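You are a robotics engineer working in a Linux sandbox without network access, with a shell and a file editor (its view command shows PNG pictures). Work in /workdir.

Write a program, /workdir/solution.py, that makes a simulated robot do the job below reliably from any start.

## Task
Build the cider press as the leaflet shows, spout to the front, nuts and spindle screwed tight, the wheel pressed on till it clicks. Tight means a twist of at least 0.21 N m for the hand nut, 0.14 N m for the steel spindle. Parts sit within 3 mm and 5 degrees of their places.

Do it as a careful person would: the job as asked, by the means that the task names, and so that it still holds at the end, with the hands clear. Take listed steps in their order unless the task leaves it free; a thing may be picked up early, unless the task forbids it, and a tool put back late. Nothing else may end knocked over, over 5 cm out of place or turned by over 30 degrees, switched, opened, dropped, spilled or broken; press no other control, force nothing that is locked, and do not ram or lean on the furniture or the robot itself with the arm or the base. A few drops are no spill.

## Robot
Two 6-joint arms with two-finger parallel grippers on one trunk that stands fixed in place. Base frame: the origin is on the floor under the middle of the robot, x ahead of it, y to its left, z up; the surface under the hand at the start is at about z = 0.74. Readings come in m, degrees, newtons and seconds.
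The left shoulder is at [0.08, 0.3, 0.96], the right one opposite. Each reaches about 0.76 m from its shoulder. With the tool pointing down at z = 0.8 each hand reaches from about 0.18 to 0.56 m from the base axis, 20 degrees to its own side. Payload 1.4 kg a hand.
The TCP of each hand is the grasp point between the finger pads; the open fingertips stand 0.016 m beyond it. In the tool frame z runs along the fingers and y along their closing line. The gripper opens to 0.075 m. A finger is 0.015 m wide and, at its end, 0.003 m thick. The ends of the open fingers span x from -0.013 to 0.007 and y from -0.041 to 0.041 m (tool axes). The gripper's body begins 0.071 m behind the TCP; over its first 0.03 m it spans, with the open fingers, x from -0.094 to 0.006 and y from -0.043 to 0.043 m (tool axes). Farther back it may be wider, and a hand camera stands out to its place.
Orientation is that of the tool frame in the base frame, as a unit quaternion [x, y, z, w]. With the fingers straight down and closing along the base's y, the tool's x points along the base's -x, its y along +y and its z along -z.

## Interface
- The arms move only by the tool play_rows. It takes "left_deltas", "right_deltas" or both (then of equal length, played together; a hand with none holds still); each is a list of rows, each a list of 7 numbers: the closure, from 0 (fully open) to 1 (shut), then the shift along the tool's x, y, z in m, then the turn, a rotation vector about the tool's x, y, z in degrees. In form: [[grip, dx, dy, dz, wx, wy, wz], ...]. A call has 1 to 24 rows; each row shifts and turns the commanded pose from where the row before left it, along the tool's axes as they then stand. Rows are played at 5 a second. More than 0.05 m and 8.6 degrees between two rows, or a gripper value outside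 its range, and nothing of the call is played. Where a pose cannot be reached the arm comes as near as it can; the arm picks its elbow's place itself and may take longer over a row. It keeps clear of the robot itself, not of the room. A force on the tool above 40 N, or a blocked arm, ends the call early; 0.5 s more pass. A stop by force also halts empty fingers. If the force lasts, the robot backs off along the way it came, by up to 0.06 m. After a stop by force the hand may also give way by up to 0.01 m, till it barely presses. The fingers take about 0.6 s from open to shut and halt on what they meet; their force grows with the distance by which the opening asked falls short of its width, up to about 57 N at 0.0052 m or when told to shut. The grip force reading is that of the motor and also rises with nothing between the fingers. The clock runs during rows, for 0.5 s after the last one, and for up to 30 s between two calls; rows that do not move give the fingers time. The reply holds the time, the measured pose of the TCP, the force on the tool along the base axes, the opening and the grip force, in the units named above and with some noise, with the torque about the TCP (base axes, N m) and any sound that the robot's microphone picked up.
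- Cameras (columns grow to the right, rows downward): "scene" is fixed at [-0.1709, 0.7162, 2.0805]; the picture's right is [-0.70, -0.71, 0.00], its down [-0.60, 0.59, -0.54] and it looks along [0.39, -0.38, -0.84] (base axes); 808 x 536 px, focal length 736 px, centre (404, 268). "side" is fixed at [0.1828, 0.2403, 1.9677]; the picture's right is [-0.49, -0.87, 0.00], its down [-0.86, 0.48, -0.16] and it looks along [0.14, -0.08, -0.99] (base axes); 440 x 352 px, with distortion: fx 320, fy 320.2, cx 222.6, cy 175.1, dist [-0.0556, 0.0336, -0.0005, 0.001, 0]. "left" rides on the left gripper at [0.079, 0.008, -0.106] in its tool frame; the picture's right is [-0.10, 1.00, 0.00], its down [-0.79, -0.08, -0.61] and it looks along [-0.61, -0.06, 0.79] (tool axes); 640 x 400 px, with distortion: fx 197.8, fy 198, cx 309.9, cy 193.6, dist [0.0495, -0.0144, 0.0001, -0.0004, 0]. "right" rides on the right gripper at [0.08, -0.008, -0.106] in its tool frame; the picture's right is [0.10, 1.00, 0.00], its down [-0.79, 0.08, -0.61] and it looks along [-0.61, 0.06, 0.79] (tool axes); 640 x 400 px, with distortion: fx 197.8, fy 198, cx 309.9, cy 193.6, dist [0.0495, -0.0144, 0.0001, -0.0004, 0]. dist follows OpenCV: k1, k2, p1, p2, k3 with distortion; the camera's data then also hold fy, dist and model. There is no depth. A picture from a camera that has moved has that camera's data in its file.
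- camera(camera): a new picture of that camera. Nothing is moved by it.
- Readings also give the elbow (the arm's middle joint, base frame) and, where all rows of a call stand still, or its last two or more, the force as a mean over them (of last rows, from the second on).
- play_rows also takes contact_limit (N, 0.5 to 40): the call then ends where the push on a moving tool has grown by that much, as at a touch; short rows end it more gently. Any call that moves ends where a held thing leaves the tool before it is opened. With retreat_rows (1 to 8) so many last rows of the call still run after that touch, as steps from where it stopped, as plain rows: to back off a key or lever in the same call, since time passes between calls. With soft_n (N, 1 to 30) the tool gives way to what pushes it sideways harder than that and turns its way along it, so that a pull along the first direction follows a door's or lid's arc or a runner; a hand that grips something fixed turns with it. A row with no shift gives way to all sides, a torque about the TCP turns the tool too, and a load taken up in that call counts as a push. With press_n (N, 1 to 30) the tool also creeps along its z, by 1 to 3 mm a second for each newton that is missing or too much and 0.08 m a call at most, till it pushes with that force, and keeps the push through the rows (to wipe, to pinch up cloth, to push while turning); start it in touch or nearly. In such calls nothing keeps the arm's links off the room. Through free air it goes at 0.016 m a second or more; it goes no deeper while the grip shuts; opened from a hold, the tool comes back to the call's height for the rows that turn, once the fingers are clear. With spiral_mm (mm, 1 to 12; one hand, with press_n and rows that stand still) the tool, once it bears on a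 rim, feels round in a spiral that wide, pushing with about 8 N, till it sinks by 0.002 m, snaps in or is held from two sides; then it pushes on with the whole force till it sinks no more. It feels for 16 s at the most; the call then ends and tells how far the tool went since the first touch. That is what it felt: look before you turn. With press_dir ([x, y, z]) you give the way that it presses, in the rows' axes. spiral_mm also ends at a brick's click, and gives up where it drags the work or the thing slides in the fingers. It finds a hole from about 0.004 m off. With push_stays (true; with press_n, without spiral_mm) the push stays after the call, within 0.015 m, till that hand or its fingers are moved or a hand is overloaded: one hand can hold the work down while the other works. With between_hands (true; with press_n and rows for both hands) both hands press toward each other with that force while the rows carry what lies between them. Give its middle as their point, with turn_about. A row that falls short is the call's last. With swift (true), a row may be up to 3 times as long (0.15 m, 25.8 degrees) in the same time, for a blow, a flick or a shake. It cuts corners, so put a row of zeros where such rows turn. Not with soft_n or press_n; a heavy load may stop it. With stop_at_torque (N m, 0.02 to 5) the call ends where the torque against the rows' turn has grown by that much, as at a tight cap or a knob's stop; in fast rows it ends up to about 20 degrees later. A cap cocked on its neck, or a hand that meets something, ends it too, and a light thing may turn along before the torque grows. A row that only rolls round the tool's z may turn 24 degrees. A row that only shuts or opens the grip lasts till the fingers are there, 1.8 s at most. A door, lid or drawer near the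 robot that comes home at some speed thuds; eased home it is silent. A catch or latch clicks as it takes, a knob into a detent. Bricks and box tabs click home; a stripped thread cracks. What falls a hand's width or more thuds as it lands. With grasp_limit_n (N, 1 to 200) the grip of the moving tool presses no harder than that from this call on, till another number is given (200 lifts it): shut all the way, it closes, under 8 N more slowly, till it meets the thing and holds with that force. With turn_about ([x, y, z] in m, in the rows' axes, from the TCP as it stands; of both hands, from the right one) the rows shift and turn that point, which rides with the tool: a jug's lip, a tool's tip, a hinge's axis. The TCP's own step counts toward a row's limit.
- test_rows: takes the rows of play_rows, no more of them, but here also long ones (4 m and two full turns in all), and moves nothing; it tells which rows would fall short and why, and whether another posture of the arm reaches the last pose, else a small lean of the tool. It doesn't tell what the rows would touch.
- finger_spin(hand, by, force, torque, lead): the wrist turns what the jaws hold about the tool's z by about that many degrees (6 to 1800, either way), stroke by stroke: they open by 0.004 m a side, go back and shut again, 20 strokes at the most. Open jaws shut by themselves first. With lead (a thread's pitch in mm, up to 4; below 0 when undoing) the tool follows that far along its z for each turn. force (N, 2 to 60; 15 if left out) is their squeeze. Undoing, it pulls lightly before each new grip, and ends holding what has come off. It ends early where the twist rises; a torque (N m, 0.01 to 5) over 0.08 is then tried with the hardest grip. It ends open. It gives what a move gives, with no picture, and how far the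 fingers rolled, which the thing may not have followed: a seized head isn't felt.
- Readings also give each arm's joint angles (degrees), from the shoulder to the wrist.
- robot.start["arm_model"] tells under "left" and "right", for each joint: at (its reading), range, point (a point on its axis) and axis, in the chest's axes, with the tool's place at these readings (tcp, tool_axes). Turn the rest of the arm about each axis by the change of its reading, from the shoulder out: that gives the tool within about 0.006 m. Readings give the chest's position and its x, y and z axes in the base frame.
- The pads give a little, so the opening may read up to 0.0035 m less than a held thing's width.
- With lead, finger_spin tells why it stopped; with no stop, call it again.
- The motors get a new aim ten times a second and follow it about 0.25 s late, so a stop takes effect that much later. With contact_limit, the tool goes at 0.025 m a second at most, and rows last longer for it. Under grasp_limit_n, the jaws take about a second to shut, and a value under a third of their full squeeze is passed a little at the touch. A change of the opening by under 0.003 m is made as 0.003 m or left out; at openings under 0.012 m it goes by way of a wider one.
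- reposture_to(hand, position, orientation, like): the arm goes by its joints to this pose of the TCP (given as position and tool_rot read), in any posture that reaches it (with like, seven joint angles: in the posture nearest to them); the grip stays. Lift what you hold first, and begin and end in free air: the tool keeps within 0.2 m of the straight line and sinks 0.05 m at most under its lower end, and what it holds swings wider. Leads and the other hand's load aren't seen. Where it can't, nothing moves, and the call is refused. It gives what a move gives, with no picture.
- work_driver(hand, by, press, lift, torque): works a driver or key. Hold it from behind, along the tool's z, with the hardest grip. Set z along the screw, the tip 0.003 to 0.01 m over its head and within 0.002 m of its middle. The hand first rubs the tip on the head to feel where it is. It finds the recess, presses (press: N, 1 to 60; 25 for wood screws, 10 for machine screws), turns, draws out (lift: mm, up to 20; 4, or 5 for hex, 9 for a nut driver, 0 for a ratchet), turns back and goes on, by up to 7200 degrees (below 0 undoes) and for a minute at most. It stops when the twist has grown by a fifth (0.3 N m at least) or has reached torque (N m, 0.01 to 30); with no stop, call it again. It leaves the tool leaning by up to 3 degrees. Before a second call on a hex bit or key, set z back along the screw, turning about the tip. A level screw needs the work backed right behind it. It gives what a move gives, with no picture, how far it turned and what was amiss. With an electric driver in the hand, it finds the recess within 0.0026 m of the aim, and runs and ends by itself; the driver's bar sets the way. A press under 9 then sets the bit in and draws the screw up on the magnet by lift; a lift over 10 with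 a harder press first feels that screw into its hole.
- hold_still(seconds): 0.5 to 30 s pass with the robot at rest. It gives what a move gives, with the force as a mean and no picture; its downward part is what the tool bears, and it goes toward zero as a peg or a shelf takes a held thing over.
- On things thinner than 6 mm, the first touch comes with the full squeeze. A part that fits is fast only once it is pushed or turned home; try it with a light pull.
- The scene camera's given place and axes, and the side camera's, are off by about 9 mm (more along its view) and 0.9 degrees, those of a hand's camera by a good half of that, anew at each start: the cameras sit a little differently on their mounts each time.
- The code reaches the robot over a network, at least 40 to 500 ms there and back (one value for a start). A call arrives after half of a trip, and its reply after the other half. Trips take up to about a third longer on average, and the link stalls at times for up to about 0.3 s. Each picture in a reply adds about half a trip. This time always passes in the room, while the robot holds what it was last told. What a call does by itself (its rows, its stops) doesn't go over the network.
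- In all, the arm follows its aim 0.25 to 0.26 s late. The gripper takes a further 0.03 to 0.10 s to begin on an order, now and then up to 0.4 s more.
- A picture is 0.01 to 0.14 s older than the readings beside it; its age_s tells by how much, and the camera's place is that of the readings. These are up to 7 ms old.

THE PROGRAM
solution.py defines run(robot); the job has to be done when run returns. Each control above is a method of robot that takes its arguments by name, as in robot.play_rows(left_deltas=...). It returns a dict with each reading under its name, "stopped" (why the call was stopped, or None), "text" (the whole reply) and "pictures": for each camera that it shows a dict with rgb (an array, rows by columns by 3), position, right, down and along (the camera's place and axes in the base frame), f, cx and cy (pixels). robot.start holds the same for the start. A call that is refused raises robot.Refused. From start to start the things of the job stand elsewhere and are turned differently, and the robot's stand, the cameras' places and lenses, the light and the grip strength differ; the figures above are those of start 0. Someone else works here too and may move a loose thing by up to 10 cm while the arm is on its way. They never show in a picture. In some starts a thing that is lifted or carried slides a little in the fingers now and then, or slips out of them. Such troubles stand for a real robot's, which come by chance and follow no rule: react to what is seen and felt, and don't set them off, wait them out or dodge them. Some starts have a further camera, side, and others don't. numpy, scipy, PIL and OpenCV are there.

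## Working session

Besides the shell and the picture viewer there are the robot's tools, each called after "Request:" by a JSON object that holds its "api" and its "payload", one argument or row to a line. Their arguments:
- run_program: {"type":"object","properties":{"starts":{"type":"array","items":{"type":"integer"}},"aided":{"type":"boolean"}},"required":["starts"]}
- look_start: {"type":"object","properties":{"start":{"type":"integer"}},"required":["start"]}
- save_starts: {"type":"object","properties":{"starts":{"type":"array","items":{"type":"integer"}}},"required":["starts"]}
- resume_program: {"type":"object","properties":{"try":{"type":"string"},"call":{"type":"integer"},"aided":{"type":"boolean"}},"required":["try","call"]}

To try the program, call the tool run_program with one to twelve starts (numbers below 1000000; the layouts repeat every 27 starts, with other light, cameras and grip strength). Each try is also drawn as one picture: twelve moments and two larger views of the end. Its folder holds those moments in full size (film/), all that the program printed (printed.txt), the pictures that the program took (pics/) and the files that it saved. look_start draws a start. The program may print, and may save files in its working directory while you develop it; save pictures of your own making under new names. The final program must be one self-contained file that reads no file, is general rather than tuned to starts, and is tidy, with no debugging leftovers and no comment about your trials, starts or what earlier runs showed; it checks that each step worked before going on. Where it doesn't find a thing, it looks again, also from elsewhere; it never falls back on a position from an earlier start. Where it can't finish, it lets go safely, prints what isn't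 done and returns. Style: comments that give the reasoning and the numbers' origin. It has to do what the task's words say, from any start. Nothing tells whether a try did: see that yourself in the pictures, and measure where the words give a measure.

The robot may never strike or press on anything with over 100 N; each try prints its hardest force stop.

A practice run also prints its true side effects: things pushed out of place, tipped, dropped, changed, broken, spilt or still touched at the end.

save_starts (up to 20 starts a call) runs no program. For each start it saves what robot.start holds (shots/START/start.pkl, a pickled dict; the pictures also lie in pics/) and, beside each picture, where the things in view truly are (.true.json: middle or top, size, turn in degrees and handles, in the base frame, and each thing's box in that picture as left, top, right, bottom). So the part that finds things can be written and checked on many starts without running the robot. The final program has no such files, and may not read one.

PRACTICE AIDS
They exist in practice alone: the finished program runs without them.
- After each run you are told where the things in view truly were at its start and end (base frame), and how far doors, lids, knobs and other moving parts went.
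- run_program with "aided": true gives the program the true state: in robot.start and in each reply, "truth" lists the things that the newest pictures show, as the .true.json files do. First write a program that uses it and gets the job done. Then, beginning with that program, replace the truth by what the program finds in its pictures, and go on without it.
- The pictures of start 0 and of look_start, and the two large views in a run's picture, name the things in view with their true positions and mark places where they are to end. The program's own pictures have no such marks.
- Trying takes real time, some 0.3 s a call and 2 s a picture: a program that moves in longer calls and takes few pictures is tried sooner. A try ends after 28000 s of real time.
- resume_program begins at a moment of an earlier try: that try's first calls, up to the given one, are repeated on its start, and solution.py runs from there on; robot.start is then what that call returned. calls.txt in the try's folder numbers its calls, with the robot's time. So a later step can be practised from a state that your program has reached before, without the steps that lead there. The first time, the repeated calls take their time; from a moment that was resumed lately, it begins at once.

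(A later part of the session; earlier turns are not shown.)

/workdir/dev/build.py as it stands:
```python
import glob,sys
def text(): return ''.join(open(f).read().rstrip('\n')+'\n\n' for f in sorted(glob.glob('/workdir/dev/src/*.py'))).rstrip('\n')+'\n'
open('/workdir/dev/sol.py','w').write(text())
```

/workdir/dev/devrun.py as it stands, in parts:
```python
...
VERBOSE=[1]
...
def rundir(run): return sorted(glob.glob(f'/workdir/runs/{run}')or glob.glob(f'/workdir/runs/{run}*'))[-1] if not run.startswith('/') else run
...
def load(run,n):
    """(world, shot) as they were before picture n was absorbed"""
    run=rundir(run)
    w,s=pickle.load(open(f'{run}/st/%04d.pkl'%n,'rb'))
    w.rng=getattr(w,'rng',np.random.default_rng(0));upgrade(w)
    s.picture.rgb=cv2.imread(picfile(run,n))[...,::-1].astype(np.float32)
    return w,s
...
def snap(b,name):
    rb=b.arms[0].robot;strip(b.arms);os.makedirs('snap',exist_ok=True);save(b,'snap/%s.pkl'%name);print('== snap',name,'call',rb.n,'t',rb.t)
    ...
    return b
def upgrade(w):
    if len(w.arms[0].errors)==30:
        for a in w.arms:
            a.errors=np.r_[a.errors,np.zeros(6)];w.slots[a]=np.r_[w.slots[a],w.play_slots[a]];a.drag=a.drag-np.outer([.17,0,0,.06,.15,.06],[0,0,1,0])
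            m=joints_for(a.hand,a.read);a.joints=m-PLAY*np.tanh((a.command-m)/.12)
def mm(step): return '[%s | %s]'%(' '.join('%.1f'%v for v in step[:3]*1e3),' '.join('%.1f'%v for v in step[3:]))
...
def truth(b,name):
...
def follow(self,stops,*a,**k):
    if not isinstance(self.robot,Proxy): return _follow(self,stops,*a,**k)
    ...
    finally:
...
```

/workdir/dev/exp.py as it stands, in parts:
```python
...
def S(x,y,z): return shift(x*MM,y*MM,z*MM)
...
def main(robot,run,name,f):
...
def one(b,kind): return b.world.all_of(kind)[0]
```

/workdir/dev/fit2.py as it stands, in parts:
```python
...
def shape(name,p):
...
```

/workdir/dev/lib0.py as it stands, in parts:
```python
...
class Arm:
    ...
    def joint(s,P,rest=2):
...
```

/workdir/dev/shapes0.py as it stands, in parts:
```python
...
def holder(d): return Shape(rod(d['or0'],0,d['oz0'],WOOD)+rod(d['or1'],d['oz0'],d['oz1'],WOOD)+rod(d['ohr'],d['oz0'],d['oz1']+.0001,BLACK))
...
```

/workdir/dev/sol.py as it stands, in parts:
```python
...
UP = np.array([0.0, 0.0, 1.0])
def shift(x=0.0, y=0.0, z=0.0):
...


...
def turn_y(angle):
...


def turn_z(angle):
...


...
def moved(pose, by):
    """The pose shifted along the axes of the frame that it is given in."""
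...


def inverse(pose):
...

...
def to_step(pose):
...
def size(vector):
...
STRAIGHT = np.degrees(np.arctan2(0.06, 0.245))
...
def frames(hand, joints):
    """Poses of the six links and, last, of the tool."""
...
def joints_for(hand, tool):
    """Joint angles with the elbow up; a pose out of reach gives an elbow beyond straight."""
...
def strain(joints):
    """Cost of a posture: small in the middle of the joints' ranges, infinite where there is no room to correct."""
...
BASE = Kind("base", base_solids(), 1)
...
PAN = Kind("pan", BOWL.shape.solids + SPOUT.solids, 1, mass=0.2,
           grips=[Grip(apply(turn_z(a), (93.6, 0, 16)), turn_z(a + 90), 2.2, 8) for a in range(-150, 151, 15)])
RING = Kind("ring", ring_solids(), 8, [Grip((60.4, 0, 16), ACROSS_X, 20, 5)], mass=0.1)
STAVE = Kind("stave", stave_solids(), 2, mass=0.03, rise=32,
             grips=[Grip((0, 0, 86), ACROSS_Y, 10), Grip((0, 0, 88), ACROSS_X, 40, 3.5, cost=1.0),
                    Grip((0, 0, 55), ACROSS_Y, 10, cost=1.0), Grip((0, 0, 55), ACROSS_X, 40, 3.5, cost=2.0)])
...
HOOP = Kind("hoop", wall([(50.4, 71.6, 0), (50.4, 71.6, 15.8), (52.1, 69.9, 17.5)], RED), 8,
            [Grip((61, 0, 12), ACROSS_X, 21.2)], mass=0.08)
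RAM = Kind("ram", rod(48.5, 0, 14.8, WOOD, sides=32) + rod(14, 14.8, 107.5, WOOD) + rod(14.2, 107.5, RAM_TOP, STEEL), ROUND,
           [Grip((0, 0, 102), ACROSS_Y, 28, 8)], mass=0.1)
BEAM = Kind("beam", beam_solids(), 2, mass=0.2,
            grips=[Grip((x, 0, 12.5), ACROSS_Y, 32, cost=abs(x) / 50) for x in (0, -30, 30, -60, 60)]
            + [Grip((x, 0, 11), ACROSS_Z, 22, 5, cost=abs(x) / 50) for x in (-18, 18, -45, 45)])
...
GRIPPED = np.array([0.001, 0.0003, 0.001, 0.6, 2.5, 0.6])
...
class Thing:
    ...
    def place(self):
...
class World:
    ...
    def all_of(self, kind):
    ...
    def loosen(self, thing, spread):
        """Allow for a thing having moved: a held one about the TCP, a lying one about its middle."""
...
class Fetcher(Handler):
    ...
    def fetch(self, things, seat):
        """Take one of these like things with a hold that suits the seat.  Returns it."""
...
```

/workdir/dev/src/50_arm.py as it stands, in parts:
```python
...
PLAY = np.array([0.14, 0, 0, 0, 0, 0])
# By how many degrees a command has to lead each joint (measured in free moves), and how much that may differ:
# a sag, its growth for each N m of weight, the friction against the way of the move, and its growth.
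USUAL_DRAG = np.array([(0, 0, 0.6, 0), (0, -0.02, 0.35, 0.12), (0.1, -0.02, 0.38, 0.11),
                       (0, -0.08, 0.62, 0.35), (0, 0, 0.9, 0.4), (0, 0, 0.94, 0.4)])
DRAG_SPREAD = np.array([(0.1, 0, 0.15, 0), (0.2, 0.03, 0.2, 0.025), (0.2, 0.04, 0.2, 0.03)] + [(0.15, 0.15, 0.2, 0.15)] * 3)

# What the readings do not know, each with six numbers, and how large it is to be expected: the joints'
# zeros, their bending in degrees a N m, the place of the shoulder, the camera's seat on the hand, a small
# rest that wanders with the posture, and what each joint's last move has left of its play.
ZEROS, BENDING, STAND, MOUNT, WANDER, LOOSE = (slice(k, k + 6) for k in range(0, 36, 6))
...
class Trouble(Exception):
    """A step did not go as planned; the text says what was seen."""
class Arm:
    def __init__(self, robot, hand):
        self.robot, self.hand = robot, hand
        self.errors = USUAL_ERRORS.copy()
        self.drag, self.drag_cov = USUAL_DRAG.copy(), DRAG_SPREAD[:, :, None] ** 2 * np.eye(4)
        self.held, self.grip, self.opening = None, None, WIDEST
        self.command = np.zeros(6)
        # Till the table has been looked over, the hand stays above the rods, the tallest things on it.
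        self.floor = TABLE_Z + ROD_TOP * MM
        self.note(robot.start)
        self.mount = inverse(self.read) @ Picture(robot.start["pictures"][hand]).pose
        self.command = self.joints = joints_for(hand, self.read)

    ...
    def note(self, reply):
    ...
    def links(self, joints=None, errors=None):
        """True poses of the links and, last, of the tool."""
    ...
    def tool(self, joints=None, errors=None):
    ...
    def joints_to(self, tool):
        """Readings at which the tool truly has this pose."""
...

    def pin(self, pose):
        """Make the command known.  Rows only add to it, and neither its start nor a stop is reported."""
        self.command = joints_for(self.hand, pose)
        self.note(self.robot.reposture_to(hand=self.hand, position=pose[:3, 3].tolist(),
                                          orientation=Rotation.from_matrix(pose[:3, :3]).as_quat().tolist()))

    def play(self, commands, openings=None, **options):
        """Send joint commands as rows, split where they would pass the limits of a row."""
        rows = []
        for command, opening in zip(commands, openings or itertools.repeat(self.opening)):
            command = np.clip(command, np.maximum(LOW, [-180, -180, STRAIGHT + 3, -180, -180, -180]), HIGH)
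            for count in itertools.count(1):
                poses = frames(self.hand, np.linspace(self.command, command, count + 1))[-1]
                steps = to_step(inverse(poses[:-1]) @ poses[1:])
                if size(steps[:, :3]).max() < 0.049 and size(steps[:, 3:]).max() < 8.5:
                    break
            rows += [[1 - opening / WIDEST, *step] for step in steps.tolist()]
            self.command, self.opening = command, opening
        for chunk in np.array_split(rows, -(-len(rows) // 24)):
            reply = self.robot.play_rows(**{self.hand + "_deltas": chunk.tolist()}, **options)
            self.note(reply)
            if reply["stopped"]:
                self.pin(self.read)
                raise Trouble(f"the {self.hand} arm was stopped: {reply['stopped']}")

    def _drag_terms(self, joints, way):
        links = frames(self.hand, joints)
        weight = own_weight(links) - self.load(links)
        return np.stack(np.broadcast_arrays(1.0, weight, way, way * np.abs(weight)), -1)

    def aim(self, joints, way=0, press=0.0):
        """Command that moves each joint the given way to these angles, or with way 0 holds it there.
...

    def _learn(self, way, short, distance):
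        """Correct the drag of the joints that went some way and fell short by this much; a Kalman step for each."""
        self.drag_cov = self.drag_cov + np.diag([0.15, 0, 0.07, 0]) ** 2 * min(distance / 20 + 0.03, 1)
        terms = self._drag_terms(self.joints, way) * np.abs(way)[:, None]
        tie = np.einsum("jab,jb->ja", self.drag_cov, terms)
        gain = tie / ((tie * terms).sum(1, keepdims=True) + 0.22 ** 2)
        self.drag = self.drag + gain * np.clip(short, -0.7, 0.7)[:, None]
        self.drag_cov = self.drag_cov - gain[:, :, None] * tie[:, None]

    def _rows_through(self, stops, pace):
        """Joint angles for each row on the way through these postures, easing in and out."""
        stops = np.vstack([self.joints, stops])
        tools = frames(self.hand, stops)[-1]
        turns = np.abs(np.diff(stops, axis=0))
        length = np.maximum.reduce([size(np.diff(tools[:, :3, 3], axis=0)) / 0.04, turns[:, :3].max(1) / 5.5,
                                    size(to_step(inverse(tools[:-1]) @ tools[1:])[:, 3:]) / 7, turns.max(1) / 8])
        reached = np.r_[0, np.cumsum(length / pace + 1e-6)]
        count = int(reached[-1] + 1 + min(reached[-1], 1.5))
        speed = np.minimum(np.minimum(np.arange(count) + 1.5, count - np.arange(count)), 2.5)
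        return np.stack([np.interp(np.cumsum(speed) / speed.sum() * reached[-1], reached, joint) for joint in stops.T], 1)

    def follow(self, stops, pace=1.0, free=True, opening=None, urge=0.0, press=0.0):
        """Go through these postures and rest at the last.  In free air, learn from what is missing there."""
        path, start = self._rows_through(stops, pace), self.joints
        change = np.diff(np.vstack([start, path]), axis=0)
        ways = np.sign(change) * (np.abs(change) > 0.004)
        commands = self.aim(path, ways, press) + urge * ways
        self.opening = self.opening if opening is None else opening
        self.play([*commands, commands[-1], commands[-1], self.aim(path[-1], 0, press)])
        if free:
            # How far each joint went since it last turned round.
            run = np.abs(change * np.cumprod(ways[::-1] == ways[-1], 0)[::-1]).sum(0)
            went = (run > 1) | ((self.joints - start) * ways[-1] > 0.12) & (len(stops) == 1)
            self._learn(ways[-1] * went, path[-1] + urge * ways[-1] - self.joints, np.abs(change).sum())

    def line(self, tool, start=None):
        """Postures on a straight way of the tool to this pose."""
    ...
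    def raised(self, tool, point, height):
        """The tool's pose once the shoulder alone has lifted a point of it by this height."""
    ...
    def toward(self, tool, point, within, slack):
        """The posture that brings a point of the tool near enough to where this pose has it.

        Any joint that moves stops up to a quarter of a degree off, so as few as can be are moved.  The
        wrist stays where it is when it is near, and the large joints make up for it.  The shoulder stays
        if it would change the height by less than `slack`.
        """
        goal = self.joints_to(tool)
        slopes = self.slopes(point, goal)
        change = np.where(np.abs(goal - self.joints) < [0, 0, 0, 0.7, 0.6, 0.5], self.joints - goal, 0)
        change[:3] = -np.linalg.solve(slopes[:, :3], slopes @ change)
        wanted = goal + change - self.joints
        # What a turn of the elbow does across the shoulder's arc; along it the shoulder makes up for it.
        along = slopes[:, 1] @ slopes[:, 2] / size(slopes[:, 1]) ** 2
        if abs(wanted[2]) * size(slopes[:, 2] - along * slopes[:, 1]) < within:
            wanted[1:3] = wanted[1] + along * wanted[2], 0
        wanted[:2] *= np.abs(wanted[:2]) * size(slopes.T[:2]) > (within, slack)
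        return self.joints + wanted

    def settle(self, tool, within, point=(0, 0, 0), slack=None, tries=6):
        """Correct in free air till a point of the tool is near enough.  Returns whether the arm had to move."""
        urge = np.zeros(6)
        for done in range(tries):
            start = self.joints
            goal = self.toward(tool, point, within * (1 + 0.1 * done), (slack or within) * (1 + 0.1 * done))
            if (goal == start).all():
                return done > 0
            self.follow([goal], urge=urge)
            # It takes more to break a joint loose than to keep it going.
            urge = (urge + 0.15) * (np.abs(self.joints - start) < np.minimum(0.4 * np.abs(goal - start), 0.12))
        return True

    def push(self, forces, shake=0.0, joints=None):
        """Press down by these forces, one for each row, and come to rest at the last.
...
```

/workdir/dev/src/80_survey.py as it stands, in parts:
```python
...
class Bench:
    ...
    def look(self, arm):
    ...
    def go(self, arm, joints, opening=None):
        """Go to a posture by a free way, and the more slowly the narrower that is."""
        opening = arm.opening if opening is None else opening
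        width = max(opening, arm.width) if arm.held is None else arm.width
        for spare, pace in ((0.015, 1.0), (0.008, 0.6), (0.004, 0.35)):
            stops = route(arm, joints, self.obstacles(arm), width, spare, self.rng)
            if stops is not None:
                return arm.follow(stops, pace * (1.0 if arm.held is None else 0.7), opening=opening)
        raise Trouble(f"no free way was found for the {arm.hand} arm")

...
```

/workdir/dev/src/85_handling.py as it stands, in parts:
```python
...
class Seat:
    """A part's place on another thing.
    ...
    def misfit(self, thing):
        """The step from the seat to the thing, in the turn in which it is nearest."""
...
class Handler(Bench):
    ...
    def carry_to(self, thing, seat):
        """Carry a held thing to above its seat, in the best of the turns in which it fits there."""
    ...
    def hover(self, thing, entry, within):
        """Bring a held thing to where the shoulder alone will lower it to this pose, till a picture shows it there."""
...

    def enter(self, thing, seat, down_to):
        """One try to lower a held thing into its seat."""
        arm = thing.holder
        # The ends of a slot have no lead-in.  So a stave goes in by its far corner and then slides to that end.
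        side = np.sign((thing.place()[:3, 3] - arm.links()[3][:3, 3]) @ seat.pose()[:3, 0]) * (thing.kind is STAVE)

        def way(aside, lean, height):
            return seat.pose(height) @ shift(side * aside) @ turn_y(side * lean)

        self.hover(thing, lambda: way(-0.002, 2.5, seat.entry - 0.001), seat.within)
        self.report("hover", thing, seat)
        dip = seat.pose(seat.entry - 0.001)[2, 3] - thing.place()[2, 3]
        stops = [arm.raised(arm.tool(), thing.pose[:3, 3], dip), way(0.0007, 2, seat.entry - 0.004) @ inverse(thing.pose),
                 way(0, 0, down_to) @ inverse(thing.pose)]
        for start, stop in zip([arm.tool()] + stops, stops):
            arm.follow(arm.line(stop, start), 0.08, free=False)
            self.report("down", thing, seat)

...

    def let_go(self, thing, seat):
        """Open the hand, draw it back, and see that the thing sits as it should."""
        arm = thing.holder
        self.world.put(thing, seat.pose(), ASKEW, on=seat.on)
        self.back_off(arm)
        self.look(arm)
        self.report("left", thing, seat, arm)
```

```bash
cd /workdir/dev; cat > fl2.py <<'E'
from devrun import *
F=pickle.load(open(rundir(sys.argv[1])+'/follow.pkl','rb'))
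f=lambda v:' '.join('%5.2f'%x if abs(x)>.004 else '    .' for x in v)
for r in F:
    d=r['goal']-r['j0']
    if np.abs(d).max()>12: print(r['n'],r['hand'][0],'goal',' '.join('%4.0f'%x for x in r['goal']),'| miss',f(r['j1']-r['goal']),'| mid',f((r['lead'][1]+r['lead'][-1])/2),'| half',f((r['lead'][1]-r['lead'][-1])/2))
E
python fl2.py 023; python fl2.py 024; grep -v "play_rows\|camera" ../runs/024_start0/calls.txt | head
```

```text
85 l goal    2   44   89   14   10   14 | miss -0.03 -0.04 -0.04 -0.36 -0.27 -0.92 | mid -0.08 -0.44 -0.29 -0.17  0.12  0.12 | half  0.82  1.64  0.93  1.27  1.33  1.12
98 l goal  -29   32  108    7    9   12 | miss  0.15  0.17 -0.12  0.27  0.55  0.34 | mid -0.03 -0.59 -0.56 -0.67  0.09  0.45 | half  0.84  1.55  0.97  1.25  1.25  1.09
147 l goal  -42   25  115   -3   38   32 | miss -0.16  0.20 -0.21 -0.36 -0.67 -0.09 | mid -0.08 -0.31 -0.36 -0.15 -0.14  0.00 | half  0.83  1.31  0.96  1.43  1.28  1.03
161 l goal  -10   57   48   63   53   74 | miss -0.06 -0.24  0.31 -0.37 -0.11  0.10 | mid -0.02 -0.48 -0.15 -0.09  0.41  0.09 | half  0.80  1.85  0.87  1.13  1.50  1.04
180 l goal   52   -8   85   55    0    0 | miss -0.06 -0.40 -0.32  0.12 -0.14  0.07 | mid -0.02 -0.28  0.09 -0.30  0.17  0.11 | half  0.76  0.91  0.90  1.30  1.38  1.03
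182 r goal   -4   15  117   56  -42  -97 | miss -0.22 -0.06  0.30  0.68  0.05  0.18 | mid -0.06 -0.26 -0.11  0.15  0.02 -0.01 | half  0.70  1.15  0.95  0.59  1.36  0.81
194 r goal   39   49   60   45  -32  -44 | miss  0.04  0.32 -0.80  0.72  0.32 -0.05 | mid  0.01 -0.68 -0.19 -0.24 -0.11 -0.10 | half  0.78  1.82  1.09  0.75  1.34  0.82
210 r goal  -52   -8   85   55    0    0 | miss  0.14 -0.34  0.95 -0.31  0.06 -0.17 | mid -0.00 -0.27  0.05 -0.12 -0.09 -0.02 | half  0.76  0.92  1.15  1.22  1.13  0.80
212 l goal  -54   27   95   32   18   31 | miss -0.05  0.26  0.32 -0.25  0.51  0.01 | mid  0.01 -0.20  0.22 -0.31  0.24  0.08 | half  0.76  1.48  0.96  1.13  1.42  1.04
223 l goal  -14   34   84   31   17   25 | miss  0.01  0.21 -0.37  0.50  0.24  0.26 | mid -0.01 -0.41 -0.03 -0.40  0.06  0.07 | half  0.77  1.59  0.98  1.17  1.29  1.04
241 l goal   52   -8   85   55    0    0 | miss -0.31  0.09 -0.47  0.30 -0.16     . | mid  0.02 -0.09 -0.02 -0.31  0.35 -0.05 | half  0.76  0.80  0.92  1.43  1.09  1.00
243 r goal   -3    4  129   53  -39  -95 | miss  0.01  0.26  0.31 -0.55  0.08  0.34 | mid -0.06 -0.12 -0.20     . -0.13  0.06 | half  0.79  1.05  0.93  0.65  1.24  0.84
253 r goal   34   55   50   38   -8  -10 | miss  0.13 -0.32  0.30 -0.18  0.42 -0.10 | mid  0.04 -0.64 -0.44  0.01 -0.18 -0.10 | half  0.82  1.87  1.09  1.06  1.16  0.88
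255 r goal   34   65   31   52   -7  -10 | miss  0.01 -0.55 -1.38 -0.25  0.14     . | mid -0.02 -0.50 -0.56  0.12 -0.18 -0.06 | half  0.80  1.97  1.15  0.98  1.15  0.89
280 r goal   34   60   46   40   -8  -10 | miss -0.17 -0.28 -1.05  0.57 -0.25  0.15 | mid  0.05 -0.69 -0.24  0.08 -0.26 -0.06 | half  0.74  1.74  0.70  0.70  1.13  0.89
309 r goal   34   57   51   37   -7  -10 | miss  0.10  0.74 -1.23  0.75 -0.35  0.14 | mid  0.05 -0.73 -0.06 -0.11 -0.24 -0.06 | half  0.72  1.59  0.60  0.70  1.13  0.89
315 r goal  -52   -8   85   55    0    0 | miss  0.23 -1.34  1.16 -0.37  0.96 -0.04 | mid  0.05 -0.71  0.28  0.07 -0.22 -0.06 | half  0.72  0.73  0.61  0.80  1.11  0.89
317 l goal  -52   39   80   31   23   31 | miss  0.35  0.38 -0.22  0.30  0.27 -0.11 | mid  0.14 -0.28  0.16 -0.40  0.44 -0.05 | half  0.81  1.65  0.86  1.24  1.16  1.00
335 l goal  -20   22  104   20  -11  -18 | miss -0.05  0.03 -0.23  0.06  0.37 -0.07 | mid -0.09 -0.41  0.10 -0.62  0.29 -0.05 | half  0.85  1.34  0.96  1.32  1.14  1.00
348 l goal  -58   37   81   36   17   27 | miss -0.03  0.14  0.09  0.29  0.04  0.12 | mid -0.10 -0.48  0.25 -0.53  0.13 -0.01 | half  0.86  1.63  1.00  1.18  1.05  1.01
359 l goal  -30   27   94   30    8   12 | miss -0.04  0.09 -0.32 -0.01 -0.11 -0.01 | mid -0.14 -0.60  0.07 -0.68  0.13 -0.14 | half  0.81  1.46  1.04  1.23  1.03  1.05
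404 l goal   52   -8   85   55    0    0 | miss -0.47 -0.16 -0.44  0.12 -0.39 -0.03 | mid -0.05 -0.33  0.22 -0.44  0.01 -0.14 | half  0.82  0.81  0.84  1.32  1.14  1.05
406 r goal  -12   18  112   64  -39 -107 | miss  0.14 -0.56 -0.13 -0.59 -0.11  0.38 | mid -0.06 -0.46  0.02  0.23 -0.62 -0.04 | half  0.75  0.85  0.40  0.30  1.14  0.88
421 r goal   47   55   50   41    0    0 | miss -0.20  0.43 -0.07  0.41 -0.61 -0.34 | mid -0.21 -0.50  0.12  0.01 -0.57 -0.47 | half  0.69  1.71  0.65  0.97  0.98  0.75
487 r goal  -13    7  125   62  -36 -107 | miss  0.62 -0.57  1.53 -1.13  0.23  0.49 | mid  0.05 -0.87  1.22 -0.60 -0.20 -0.32 | half  0.72  1.05  0.68  0.64  1.16  0.67
487 r goal  -13    7  125   62  -36 -107 | miss  0.80 -0.87  1.87 -1.45  0.53  0.80 | mid  0.05 -0.87  1.22 -0.60 -0.20 -0.32 | half  0.55  1.05  0.68  0.58  1.01  0.61
511 r goal   41   52   52   50   22   34 | miss -0.46  0.42 -1.01  0.98 -0.48 -0.61 | mid -0.64 -0.82 -0.12  0.09 -0.12 -0.86 | half  0.56  1.90  0.93  0.91  0.97  0.69
535 r goal    5   39  106   -2  -14  -17 | miss -0.36 -0.40  1.06 -0.97  0.21  0.59 | mid -0.32 -1.10  1.17 -0.80 -0.05 -0.40 | half  0.65  1.64  1.05  1.10  0.90  0.81
551 r goal   42   47   61   42   26   32 | miss -0.77  0.57  0.18  0.57 -0.46 -0.42 | mid -0.21 -1.12  0.24 -1.06 -0.13 -0.24 | half  0.52  2.04  1.50  0.95  0.97  0.82
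1 1.0 s reposture_to
2 1.9 s reposture_to
```

```bash
cd /workdir/dev; sed -n '/snap stave1/,/snap stave7/p' ../runs/023_start0/printed.txt | head -50; python fl.py 023 0 400 | awk '$1>=253 && $1<=282' | cut -c1-150; python - <<'E'
from devrun import *
for f in sorted(glob.glob(rundir('023')+'/st/02[5-8]*.pkl')):
    w,s=pickle.load(open(f,'rb'));t=s.arm.reply['text'];print(f[-8:],t[:230].replace('\n',' | '))
E
```

```text
== snap stave1 call 240 t 390.3
slot 7
fetch stave direct 2.5
  #244 r cam 2.1mm 0.47° (0.2s) bas96/126
  #246 r cam 1.2mm 0.26° (0.2s) bas92/114
  #248 r cam 0.4mm 0.24° (0.2s) bas98/103
  #251 r cam 1.0mm 0.23° (0.2s) bas96/158 sta*93/80
  #254 r cam 2.9mm 0.23° (0.2s) bas90/196 sta*100/67
  #258 r cam 4.5mm 0.40° (0.2s) bas85/206 sta*100/53
  #262 r cam 3.4mm 0.39° (0.3s) bas90/85 sta*100/66
  #268 r cam 3.3mm 0.68° (0.2s) bas88/87 sta*100/69
  #272 r cam 2.8mm 0.48° (0.2s) bas86/204 sta*100/77
  #274 r cam 2.5mm 0.30° (0.2s) bas95/84 sta*100/71
    hover 276 [-0.6 -2.0 20.7 | -1.6 1.5 -0.4] F [-0.9 -0.2 -0.6] w9.0  
    down 277 [0.9 -1.0 20.9 | -1.6 1.4 -0.3] F [-0.1  0.8 -1.1] w9.0  
    down 278 [0.7 0.4 22.2 | -1.2 0.9 0.3] F [ 0.1 -0.8 -0.9] w9.0  
    down 280 [3.1 1.6 13.6 | 0.7 -0.4 -0.1] F [0.7 0.9 0.7] w9.0  
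  #281 r cam 5.9mm 0.26° (0.2s) bas87/194 sta*100/75
    look 281 [8.6 4.1 16.0 | 0.8 -0.4 -0.2] F [0.7 0.9 0.7] w9.0  
  #283 r cam 0.9mm 0.15° (0.2s) bas86/200 sta*100/72
  #286 r cam 3.0mm 0.44° (0.3s) bas84/208 sta*100/75
  #290 r cam 2.7mm 0.31° (0.2s) bas90/208 sta*100/66
  #295 r cam 2.1mm 0.24° (0.2s) bas85/206 sta*100/74
  #302 r cam 2.5mm 0.32° (0.2s) bas96/81 sta*100/79
  #304 r cam 2.7mm 0.35° (0.2s) bas88/211 sta*100/52
    hover 305 [-0.6 -2.5 18.7 | -1.7 1.6 -0.1] F [ 0.6  0.3 -1.2] w9.0  
    down 306 [0.7 -1.6 19.0 | -1.6 1.5 -0.1] F [-0.5  0.  -1. ] w9.0  
    down 307 [2.5 2.9 20.3 | -0.8 0.9 0.0] F [ 1.6  1.  -0.3] w9.0  
    down 309 [-1.3 2.5 3.7 | 0.1 0.4 0.2] F [2.7 1.7 0. ] w9.0  
  #310 r cam 2.5mm 0.21° (0.2s) bas96/81 sta*100/62
    look 310 [1.1 1.6 4.3 | -0.1 0.7 0.0] F [2.7 1.7 0. ] w9.0  
  #313 r cam 1.8mm 0.22° (0.2s) bas90/212
    left 313 [-0.5 0.2 1.9 | 0.3 -0.1 1.0] F [ 1.1  0.9 -0.4] w24.0  
== snap stave7 call 313 t 514.2
253 want 30.94 52.34 -78.88 -10.76 31.43 77.92 | miss  0.13 -0.32  0.30 -0.18  0.42 -0.10 | lead  0.86  1.23 -1.53 -1.05  0.97  0.78
255 want -0.16 10.10 -19.36 14.02  0.60     . | miss  0.01 -0.55 -1.38 -0.25  0.14     . | lead -0.82  1.47 -1.72  1.10  0.98     .
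256 want     .  0.36  1.78     .     .     . | miss     .  0.36 -0.23 -0.09     .     . | lead     .  1.78  0.75     .     .     .
257 want     . -0.43  0.37     .     .     . | miss     .  0.19  0.08 -0.21     .     . | lead     . -2.38  0.89     .     .     .
259 want  0.45  1.27 -3.24  1.75     .     . | miss -0.03  0.86 -0.94  0.80     .     . | lead  0.79  1.63 -1.30  1.28     .     .
260 want     . -0.86  0.94 -0.80     .     . | miss     .  0.07  0.31  0.21     .     . | lead     . -2.61  0.94 -0.95     .     .
261 want     .     . -0.65     .     .     . | miss     .  0.37 -0.17  0.35     .     . | lead     .     . -1.01     .     .     .
263 want -0.25     .     . -0.93     .     . | miss -0.16 -1.08  2.19 -1.02     .  0.04 | lead -0.82     .     . -1.08     .     .
264 want  0.16  0.81 -2.01  1.02     .     . | miss  0.07  0.99 -1.95  0.74     .     . | lead  0.83  1.36 -0.95  0.97     .     .
265 want     . -0.99  1.95 -0.74     .     . | miss     . -0.01  0.70 -0.32     .     . | lead     . -2.74  0.92 -0.87     .     .
266 want     . -0.36     .     .     .     . | miss     . -0.21  0.87 -0.54     .     . | lead     . -2.74     .     .     .     .
267 want     .  0.59 -1.57  0.86     .     . | miss     .  0.27 -0.53  0.16     .     . | lead     .  1.10 -0.79  0.70     .     .
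269 want -0.32 -0.49  0.69 -0.88     .     . | miss -0.06  0.60 -0.55  0.88     .     . | lead -0.74 -2.69  0.70 -0.77     .     .
270 want     . -0.60  0.55 -0.88     .     . | miss     . -0.90  3.16 -1.03     .     . | lead     . -2.84  0.91 -0.92     .     .
271 want     .  0.90 -3.16  1.03     .     . | miss -0.01 -0.02 -0.04 -0.21     .     . | lead     .  1.08 -0.61  0.73     .     .
273 want  0.36     .     .     .     .     . | miss  0.04  0.35 -0.55  0.18     . -0.02 | lead  0.80     .     .     .     .     .
275 want -0.34 -0.83  1.59 -1.02     .     . | miss -0.05  0.06  0.45  0.30     .     . | lead -0.72 -2.44  0.70 -0.47     .     .
276 want     .     . -0.93     .     .     . | miss -0.04 -0.24  0.72 -0.19     .     . | lead     .     . -0.67     .     .     .
277 want     .  0.54     .  0.01     .     . | miss     .  0.50 -2.09  0.93     . -0.08 | lead     .  1.08     .  0.77     .     .
278 want  0.07 -0.75  3.56 -2.84 -0.26 -0.15 | miss -0.01 -1.21  0.27  0.41 -0.09 -0.31 | lead  0.79 -2.47  0.45 -0.59 -1.38 -0.95
280 want -0.17 -4.95 14.14 -10.64 -0.30  0.40 | miss -0.17 -0.28 -1.05  0.57 -0.25  0.15 | lead -0.69 -2.43  0.46 -0.63 -1.39  0.83
282 want     .  0.02 -1.63  1.61     .     . | miss     .  0.47 -0.59  0.48     .  0.01 | lead     .  1.05 -0.94  0.78     .     .
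0251.pkl t: 411.7 | left_position: [0.2806, 0.5814, 1.144] | left_tool_rot: [-0.4, 0.821, 0.18, 0.366] | left_force: [-0.5, 0.2, -0.4] | left_torque: [-0.01, 0.03, -0.02] | left_width: 0.024 | left_finger_force: 0.0 | left_joint angles: [-51.8, -7.9, 0.
0254.pkl t: 423.3 | left_position: [0.2806, 0.5816, 1.1444] | left_tool_rot: [-0.4, 0.82, 0.18, 0.367] | left_force: [0.2, -0.1, -1.1] | left_torque: [0.03, 0.02, 0.01] | left_width: 0.024 | left_finger_force: 0.1 | left_joint angles: [-51.8, -7.9, 0.0,
0258.pkl t: 429.3 | left_position: [0.2807, 0.5816, 1.1446] | left_tool_rot: [-0.4, 0.82, 0.18, 0.367] | left_force: [-0.2, 0.0, -0.3] | left_torque: [-0.01, -0.03, 0.01] | left_width: 0.024 | left_finger_force: 0.0 | left_joint angles: [-51.8, -7.9, 0.
0262.pkl t: 434.4 | left_position: [0.2807, 0.5816, 1.1447] | left_tool_rot: [-0.4, 0.82, 0.18, 0.367] | left_force: [0.6, -0.2, -0.5] | left_torque: [0.01, 0.01, -0.02] | left_width: 0.024 | left_finger_force: 0.1 | left_joint angles: [-51.8, -7.9, 0.0
0268.pkl t: 442.3 | left_position: [0.2807, 0.5815, 1.145] | left_tool_rot: [-0.4, 0.82, 0.18, 0.367] | left_force: [-0.3, -0.5, -0.3] | left_torque: [0.01, 0.0, 0.0] | left_width: 0.024 | left_finger_force: 0.1 | left_joint angles: [-51.8, -7.9, 0.0, 8
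0272.pkl t: 447.5 | left_position: [0.2807, 0.5815, 1.1452] | left_tool_rot: [-0.4, 0.82, 0.18, 0.367] | left_force: [0.4, 0.8, -0.1] | left_torque: [0.02, 0.0, 0.0] | left_width: 0.024 | left_finger_force: 0.1 | left_joint angles: [-51.8, -7.9, 0.0, 84
0274.pkl t: 449.4 | left_position: [0.2807, 0.5815, 1.1452] | left_tool_rot: [-0.4, 0.82, 0.18, 0.367] | left_force: [0.5, 0.0, -0.2] | left_torque: [0.01, 0.01, 0.0] | left_width: 0.024 | left_finger_force: 0.0 | left_joint angles: [-51.8, -7.9, 0.0, 8
0281.pkl t: 467.1 | left_position: [0.2808, 0.582, 1.1454] | left_tool_rot: [-0.4, 0.82, 0.181, 0.368] | left_force: [-0.2, -0.3, 0.4] | left_torque: [0.0, 0.03, 0.02] | left_width: 0.024 | left_finger_force: 0.0 | left_joint angles: [-51.8, -7.9, 0.0, 
0283.pkl t: 469.6 | left_position: [0.2808, 0.582, 1.1454] | left_tool_rot: [-0.4, 0.82, 0.181, 0.368] | left_force: [0.1, 0.4, -0.3] | left_torque: [0.0, 0.01, -0.03] | left_width: 0.024 | left_finger_force: 0.0 | left_joint angles: [-51.8, -7.9, 0.0, 
0286.pkl t: 473.1 | left_position: [0.2808, 0.582, 1.1455] | left_tool_rot: [-0.4, 0.82, 0.181, 0.368] | left_force: [0.6, -0.1, -1.0] | left_torque: [-0.02, -0.03, -0.01] | left_width: 0.024 | left_finger_force: 0.0 | left_joint angles: [-51.8, -7.9, 0
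```

```bash
cd /workdir/dev; python - <<'E'
from devrun import *
last=None
for run in ('022','023','024'):
  for f in sorted(glob.glob(rundir(run)+'/st/*.pkl')):
    w,s=pickle.load(open(f,'rb'))
    T={t['name']:t for t in (s.truth or [])}
    v=[(n,(np.array(T[n]['centre'])*1e3).round(1).tolist(),T[n].get('yaw')) for n in ('juice pan','slotted ring') if n in T]
    base=w.all_of(BASE)[0]
    if len(v)==2 and v!=last and v[0][1][1]<110:
        print(run,s.n,v,[mm(to_step(inverse(base.pose)@w.all_of(k)[0].place())) for k in (PAN,RING)] );last=v
print([mm(to_step(inverse(base.pose)@w.all_of(k)[0].place())) for k in (PAN,RING,HOOP)],mm(to_step(base.pose)))
E
```

```text
Traceback (most recent call last):
  File "<stdin>", line 10, in <module>
  File "/workdir/dev/sol.py", line 991, in place
    return self.pose if self.holder is None else self.holder.tool() @ self.pose
                                                 ~~~~~~~~~~~~~~~~^^
  File "/workdir/dev/sol.py", line 804, in tool
    return self.links(joints, errors)[-1]
           ~~~~~~~~~~^^^^^^^^^^^^^^^^
  File "/workdir/dev/sol.py", line 800, in links
    links = [stand @ link for link in frames(self.hand, joints + self._bent(joints, errors))]
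                                                                 ~~~~~~~~~~^^^^^^^^^^^^^^^^
  File "/workdir/dev/sol.py", line 791, in _bent
    return errors[..., ZEROS] + errors[..., LOOSE] + errors[..., BENDING] * (own_weight(links) - self.load(links))
           ~~~~~~~~~~~~~~~~~~~^~~~~~~~~~~~~~~~~~~~
ValueError: operands could not be broadcast together with shapes (6,) (0,) 
```

```bash
cd /workdir/dev; python - <<'E'
from devrun import *
last=None
for run in ('022','023','024'):
  for f in sorted(glob.glob(rundir(run)+'/st/*.pkl')):
    w,s=pickle.load(open(f,'rb'));upgrade(w)
    T={t['name']:t for t in (s.truth or [])}
    v=[((np.array(T[n]['centre'])*1e3).round(1).tolist(),T[n].get('yaw')) for n in ('juice pan','slotted ring') if n in T]
    base=w.all_of(BASE)[0]
    if len(v)==2 and v!=last and v[0][0][1]<110 and v[1][0][1]<110:
        print(run,s.n,v,[mm(to_step(inverse(base.pose)@w.all_of(k)[0].place())) for k in (PAN,RING)] );last=v
print([mm(to_step(inverse(base.pose)@w.all_of(k)[0].place())) for k in (PAN,RING,HOOP)],mm(to_step(base.pose)))
E
```

```text
023 99 [([478.0, 101.0, 774.0], -90.0), ([493.0, 98.0, 795.0], 89.0)] ['[-0.2 1.5 22.4 | -0.1 0.2 0.2]', '[-1.2 -0.5 44.7 | -0.3 0.5 -0.5]']
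023 101 [([478.0, 101.0, 774.0], -90.0), ([497.0, 104.0, 787.0], 90.0)] ['[-0.2 1.6 22.4 | -0.1 0.1 0.2]', '[2.4 3.4 37.1 | -0.2 -0.3 0.1]']
023 104 [([478.0, 101.0, 774.0], -90.0), ([496.0, 103.0, 787.0], 90.0)] ['[-0.2 1.6 22.3 | -0.0 0.1 0.2]', '[1.8 2.8 37.2 | -0.2 -0.5 0.0]']
023 106 [([478.0, 101.0, 774.0], -90.0), ([494.0, 98.0, 787.0], 89.0)] ['[-0.2 1.6 22.3 | 0.0 0.1 0.2]', '[0.4 -0.1 36.9 | -0.2 -0.4 -0.4]']
023 108 [([478.0, 101.0, 774.0], -90.0), ([496.0, 103.0, 787.0], 90.0)] ['[-0.2 1.6 22.2 | 0.0 0.1 0.2]', '[1.5 3.1 37.1 | -0.2 -0.3 -0.0]']
023 111 [([478.0, 101.0, 774.0], -90.0), ([494.0, 98.0, 787.0], 90.0)] ['[-0.2 1.6 22.2 | 0.1 0.1 0.2]', '[-0.3 -0.4 36.8 | -0.4 -0.2 -0.3]']
023 116 [([478.0, 101.0, 774.0], -90.0), ([495.0, 100.0, 781.0], 90.0)] ['[-0.2 1.6 22.2 | 0.1 0.1 0.2]', '[0.9 1.0 31.1 | 0.1 -0.4 0.2]']
023 118 [([478.0, 101.0, 774.0], -90.0), ([495.0, 101.0, 789.0], 90.0)] ['[-0.2 1.5 22.2 | 0.1 0.1 0.2]', '[0.1 1.3 39.8 | 0.3 -0.2 0.3]']
023 120 [([478.0, 101.0, 774.0], -90.0), ([497.0, 99.0, 788.0], 90.0)] ['[-0.2 1.5 22.2 | 0.1 0.1 0.2]', '[2.1 0.1 38.0 | -0.0 -0.6 0.3]']
023 124 [([478.0, 101.0, 774.0], -90.0), ([496.0, 102.0, 781.0], 90.0)] ['[-0.2 1.6 22.2 | 0.1 0.1 0.2]', '[1.2 1.9 31.2 | -0.1 -0.2 0.4]']
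023 126 [([478.0, 101.0, 774.0], -90.0), ([495.0, 102.0, 789.0], 90.0)] ['[-0.2 1.5 22.2 | 0.1 0.1 0.2]', '[0.9 3.3 39.0 | -0.1 0.1 0.3]']
023 128 [([478.0, 101.0, 774.0], -90.0), ([497.0, 98.0, 787.0], 90.0)] ['[-0.2 1.5 22.2 | 0.1 0.1 0.2]', '[2.1 -1.2 37.4 | -0.3 -0.3 -0.1]']
023 131 [([478.0, 101.0, 774.0], -90.0), ([498.0, 103.0, 790.0], 90.0)] ['[-0.2 1.5 22.2 | 0.1 0.1 0.2]', '[2.7 2.6 40.3 | -0.5 -0.5 0.4]']
023 133 [([478.0, 101.0, 774.0], -90.0), ([495.0, 97.0, 790.0], 90.0)] ['[-0.2 1.5 22.2 | 0.1 0.1 0.2]', '[0.7 -2.2 40.4 | -0.6 -0.7 -0.3]']
023 135 [([478.0, 101.0, 774.0], -90.0), ([498.0, 102.0, 790.0], 90.0)] ['[-0.2 1.5 22.2 | 0.1 0.1 0.2]', '[2.9 2.3 40.6 | -0.6 -0.6 0.3]']
023 137 [([478.0, 101.0, 774.0], -90.0), ([496.0, 98.0, 790.0], 90.0)] ['[-0.2 1.6 22.2 | 0.1 0.1 0.2]', '[1.2 -1.7 40.5 | -0.5 -0.6 -0.1]']
023 143 [([478.0, 101.0, 774.0], -90.0), ([495.0, 100.0, 778.0], 90.0)] ['[-0.2 1.6 22.2 | 0.1 0.1 0.2]', '[0.2 -0.3 28.5 | 0.2 -0.1 0.0]']
023 146 [([479.0, 101.0, 774.0], -90.0), ([496.0, 101.0, 776.0], 90.0)] ['[-0.2 1.5 22.2 | 0.1 0.1 0.2]', '[-0.2 1.5 25.8 | 0.1 0.1 0.2]']
023 175 [([479.0, 101.0, 774.0], -90.0), ([496.0, 102.0, 776.0], 90.0)] ['[-0.0 1.4 22.1 | 0.1 0.1 0.2]', '[0.3 0.6 25.2 | 0.2 0.7 -0.2]']
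023 205 [([479.0, 101.0, 774.0], -90.0), ([496.0, 101.0, 776.0], 91.0)] ['[0.1 1.5 22.2 | 0.1 0.1 0.2]', '[0.8 1.5 25.6 | 0.2 0.2 0.1]']
023 228 [([479.0, 101.0, 774.0], -90.0), ([496.0, 101.0, 776.0], 90.0)] ['[0.1 1.5 22.2 | 0.1 0.1 0.2]', '[0.9 1.5 25.6 | 0.1 0.1 0.2]']
023 237 [([479.0, 101.0, 774.0], -90.0), ([497.0, 101.0, 776.0], 90.0)] ['[0.2 1.5 22.2 | 0.1 0.1 0.2]', '[0.9 1.4 25.7 | 0.1 0.1 0.3]']
023 457 [([480.0, 101.0, 774.0], -90.0), ([497.0, 101.0, 776.0], 90.0)] ['[0.5 1.5 22.3 | 0.0 0.1 0.2]', '[1.4 0.9 25.6 | -0.0 0.1 0.2]']
['[0.6 1.4 22.3 | -0.0 0.1 0.2]', '[1.5 0.9 25.7 | -0.1 0.1 0.2]', '[6.6 2.2 119.0 | 0.6 -0.3 0.0]'] [503.2 108.3 740.0 | 0.0 -0.0 0.9]
```

```bash
cd /workdir/dev; python - <<'E'
p='src/50_arm.py';s=open(p).read()
a=s.index("# By how many degrees a command");b=s.index("# What the readings do not know")
s=s[:a]+'''# By how many degrees a command has to lead each joint (measured in free moves), and how much that may differ:
# a sag, its growth for each N m of weight, the friction against the way of the move, and its growth.  The
# last two are a further sag and friction that hold only near the present posture.
USUAL_DRAG = np.pad([(0, 0, 0.6, 0), (0, -0.02, 0.35, 0.12), (0.1, -0.02, 0.38, 0.11),
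                     (0, -0.08, 0.62, 0.35), (0, 0, 0.9, 0.4), (0, 0, 0.94, 0.4)], ((0, 0), (0, 2)))
DRAG_SPREAD = np.array([(0.08, 0, 0.15, 0, 0.08, 0.07), (0.2, 0.03, 0.15, 0.025, 0.17, 0.12), (0.2, 0.04, 0.15, 0.03, 0.17, 0.1)]
                       + [(0.15, 0.15, 0.2, 0.15, 0.17, 0.1)] * 3)

'''+s[b:]
s=s.replace("DRAG_SPREAD[:, :, None] ** 2 * np.eye(4)","DRAG_SPREAD[:, :, None] ** 2 * np.eye(6)")
s=s.replace("np.broadcast_arrays(1.0, weight, way, way * np.abs(weight)), -1)","np.broadcast_arrays(1.0, weight, way, way * np.abs(weight), 1.0, way), -1)")
a=s.index("    def _learn(");b=s.index("    def _rows_through(")
s=s[:a]+'''    def _leave_posture(self, degrees):
        kept = np.r_[np.ones(4), np.full(2, np.exp(-degrees / 40 - 0.03))]
        self.drag = self.drag * kept
        self.drag_cov = self.drag_cov * np.outer(kept, kept) + DRAG_SPREAD[:, :, None] ** 2 * np.diag(1 - kept ** 2)

    def _learn(self, way, short):
        """Correct the drag of the joints that went some way and fell short by this much; a Kalman step for each."""
        terms = self._drag_terms(self.joints, way) * np.abs(way)[:, None]
        tie = np.einsum("jab,jb->ja", self.drag_cov, terms)
        # With the elbow nearly straight the robot does not follow its rows joint by joint.
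        scatter = 0.22 * (1 + (24 / (self.joints[2] - STRAIGHT)) ** 4)
        gain = tie / ((tie * terms).sum(1, keepdims=True) + scatter ** 2)
        self.drag = self.drag + gain * np.clip(short, -0.6, 0.6)[:, None]
        self.drag_cov = self.drag_cov - gain[:, :, None] * tie[:, None]

'''+s[b:]
s=s.replace('''        commands = self.aim(path, ways, press)''','''        self._leave_posture(np.abs(change).sum())
        commands = self.aim(path, ways, press)''')
s=s.replace("- self.joints, np.abs(change).sum())","- self.joints)")
a=s.index("    def pin(");b=s.index("    def play(")
s=s[:a]+'''    def pin(self, pose=None):
        """Make the command known.  Rows only add to it, and it is changed unreported where they fall short."""
        pose = frames(self.hand, self.command)[-1] if pose is None else pose
        try:
            reply = self.robot.reposture_to(hand=self.hand, position=pose[:3, 3].tolist(),
                                            orientation=Rotation.from_matrix(pose[:3, :3]).as_quat().tolist(),
                                            like=list(self.reply[self.hand + "_joint angles"]))
        except self.robot.Refused:
            return
        self.command = joints_for(self.hand, pose)
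        self.note(reply)

'''+s[b:]
open(p,'w').write(s)

p='src/80_survey.py';s=open(p).read()
s=s.replace('''        opening = arm.opening if opening is None else opening
        width =''','''        arm.pin()
        opening = arm.opening if opening is None else opening
        width =''')
open(p,'w').write(s)

p='src/85_handling.py';s=open(p).read()
a=s.index("    def enter(");b=s.index("    def let_go(")
s=s[:a]+'''    def enter(self, thing, seat):
        """One try to lower a held thing into its seat."""
        arm = thing.holder

        def way(side, aside, lean, height):
            return seat.pose(height) @ shift(side * aside) @ turn_y(side * lean)

        # The ends of a slot have no lead-in.  So a stave goes in by one corner and then slides to that end:
        # the far one, where the wrist's give takes it anyway, unless leaning that way overstretches the arm.
        side = np.sign((thing.place()[:3, 3] - arm.links()[3][:3, 3]) @ seat.pose()[:3, 0]) * (thing.kind is STAVE)
        side = min((side, -side), key=lambda choice: (choice != side) * 0.6 + strain(
            arm.joints_to(way(choice, -0.002, 2.5, seat.entry + 0.005) @ inverse(thing.pose))))
        self.hover(thing, lambda: way(side, -0.002, 2.5, seat.entry - 0.001), seat.within)
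        self.report("hover", thing, seat)
        dip = seat.pose(seat.entry - 0.001)[2, 3] - thing.place()[2, 3]
        stops = [arm.raised(arm.tool(), thing.pose[:3, 3], dip)]
        stops += [way(side, 0.0007, 2, seat.entry - 0.004) @ inverse(thing.pose)] * abs(int(side))
        stops += [seat.pose(seat.free) @ inverse(thing.pose)]
        for start, stop in zip([arm.tool()] + stops, stops):
            # A joint that is turned back at once overshoots, so the way goes on from where the thing has got to.
            if arm.tool()[2, 3] > stop[2, 3] - 0.002:
                arm.follow(arm.line(stop, start), 0.08 + 2 * size((stop - start)[:3, 3]), free=False)
            self.report("down", thing, seat)

    def is_in(self, thing, seat):
        """Look whether a held thing has passed the mouth of its seat."""
        self.world.loosen(thing, GRIPPED / 2)
        self.look(thing.holder)
        self.report("look", thing, seat)
        off = seat.misfit(thing)
        return off[2] < (seat.free + min(seat.entry, 0.016)) / 2 and size(off[:2]) < 0.005

    def insert(self, thing, seat):
        """Get a held thing into its seat.  Where it catches, coax it; failing that, lift it and aim anew."""
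        arm = thing.holder
        for _ in range(7):
            self.enter(thing, seat)
            if self.is_in(thing, seat):
                return
            arm.push(np.r_[1, 1.5, 2, 2, 2, 2, 2, 1, 0], 0.8)
            if self.is_in(thing, seat):
                return
            arm.follow(arm.line(moved(arm.tool(), max(seat.entry + 0.007 - seat.misfit(thing)[2], 0.004) * UP)), 0.15, free=False)
            arm.pin()
            self.world.loosen(thing, GRIPPED)
        raise Trouble(f"the {thing.kind.name} did not go into its seat")

    def centre(self, thing, seat):
        """Bring a held thing to the middle of the play that its seat leaves it, just short of resting there."""
        arm = thing.holder
        for attempt in range(5):
            off = seat.misfit(thing)
            if size(off[:2]) < 0.0007 + 0.00015 * attempt and off[2] < seat.free + 0.002:
                return
            arm.settle(seat.pose(seat.free) @ inverse(thing.pose), 0.0005, thing.pose[:3, 3], 0.0015, 2, free=False)
            self.look(arm)
            self.report("centre", thing, seat)

'''+s[b:]
open(p,'w').write(s)
p='src/50_arm.py';s=open(p).read()
s=s.replace("def settle(self, tool, within, point=(0, 0, 0), slack=None, tries=6):","def settle(self, tool, within, point=(0, 0, 0), slack=None, tries=6, free=True):")
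s=s.replace("self.follow([goal], urge=urge)","self.follow([goal], free=free, urge=urge)")
s=s.replace('"""Correct in free air till a point','"""Correct till a point')
open(p,'w').write(s)

p='devrun.py';s=open(p).read()
s=s.replace('''def upgrade(w):
''','''def upgrade(w):
    for a in w.arms:
        if a.drag.shape[1]==4: a.drag,a.drag_cov=USUAL_DRAG.copy(),DRAG_SPREAD[:,:,None]**2*np.eye(6)
''').replace(";a.drag=a.drag-np.outer([.17,0,0,.06,.15,.06],[0,0,1,0])","")
open(p,'w').write(s)
E
python build.py; cd ..; cat > solution.py <<'E'
import sys; sys.path.insert(0,'/workdir/dev')
from exp import *
def f(b):
    w=b.world;VERBOSE[0]=1
    pan=one(b,PAN);ring=one(b,RING);base=b.base
    seat=Seat(base,S(0,0,117.6),12,1,3)
    th=b.fetch(w.all_of(HOOP),seat);b.carry_to(th,seat);b.insert(th,seat);b.centre(th,seat);b.let_go(th,seat);th.seated=True;print(truth(b,'hoop'),truth(b,'ring'));snap(b,'hoop')
    seat=Seat(base,S(0,0,34),101,1,3)
    th=b.fetch(w.all_of(RAM),seat);print('held',mm(to_step(th.pose)),th.holder.width);b.carry_to(th,seat);snap(b,'ram_above');b.insert(th,seat);b.centre(th,seat);b.let_go(th,seat);th.seated=True;print(truth(b,'hoop'),truth(b,'ring'),truth(b,'ram'));snap(b,'ram')
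    seat=Seat(base,S(0,0,165.5)@turn_z(90),39.3,.8,3)
    th=b.fetch(w.all_of(BEAM),seat);print('held',mm(to_step(th.pose)),th.holder.width);b.carry_to(th,seat);snap(b,'beam_above');b.insert(th,seat);b.let_go(th,seat);th.seated=True;print(truth(b,'beam'));snap(b,'beam')
def run(robot): main(robot,'024_start0','stave6',f)
E
```

```text
(no output)
```

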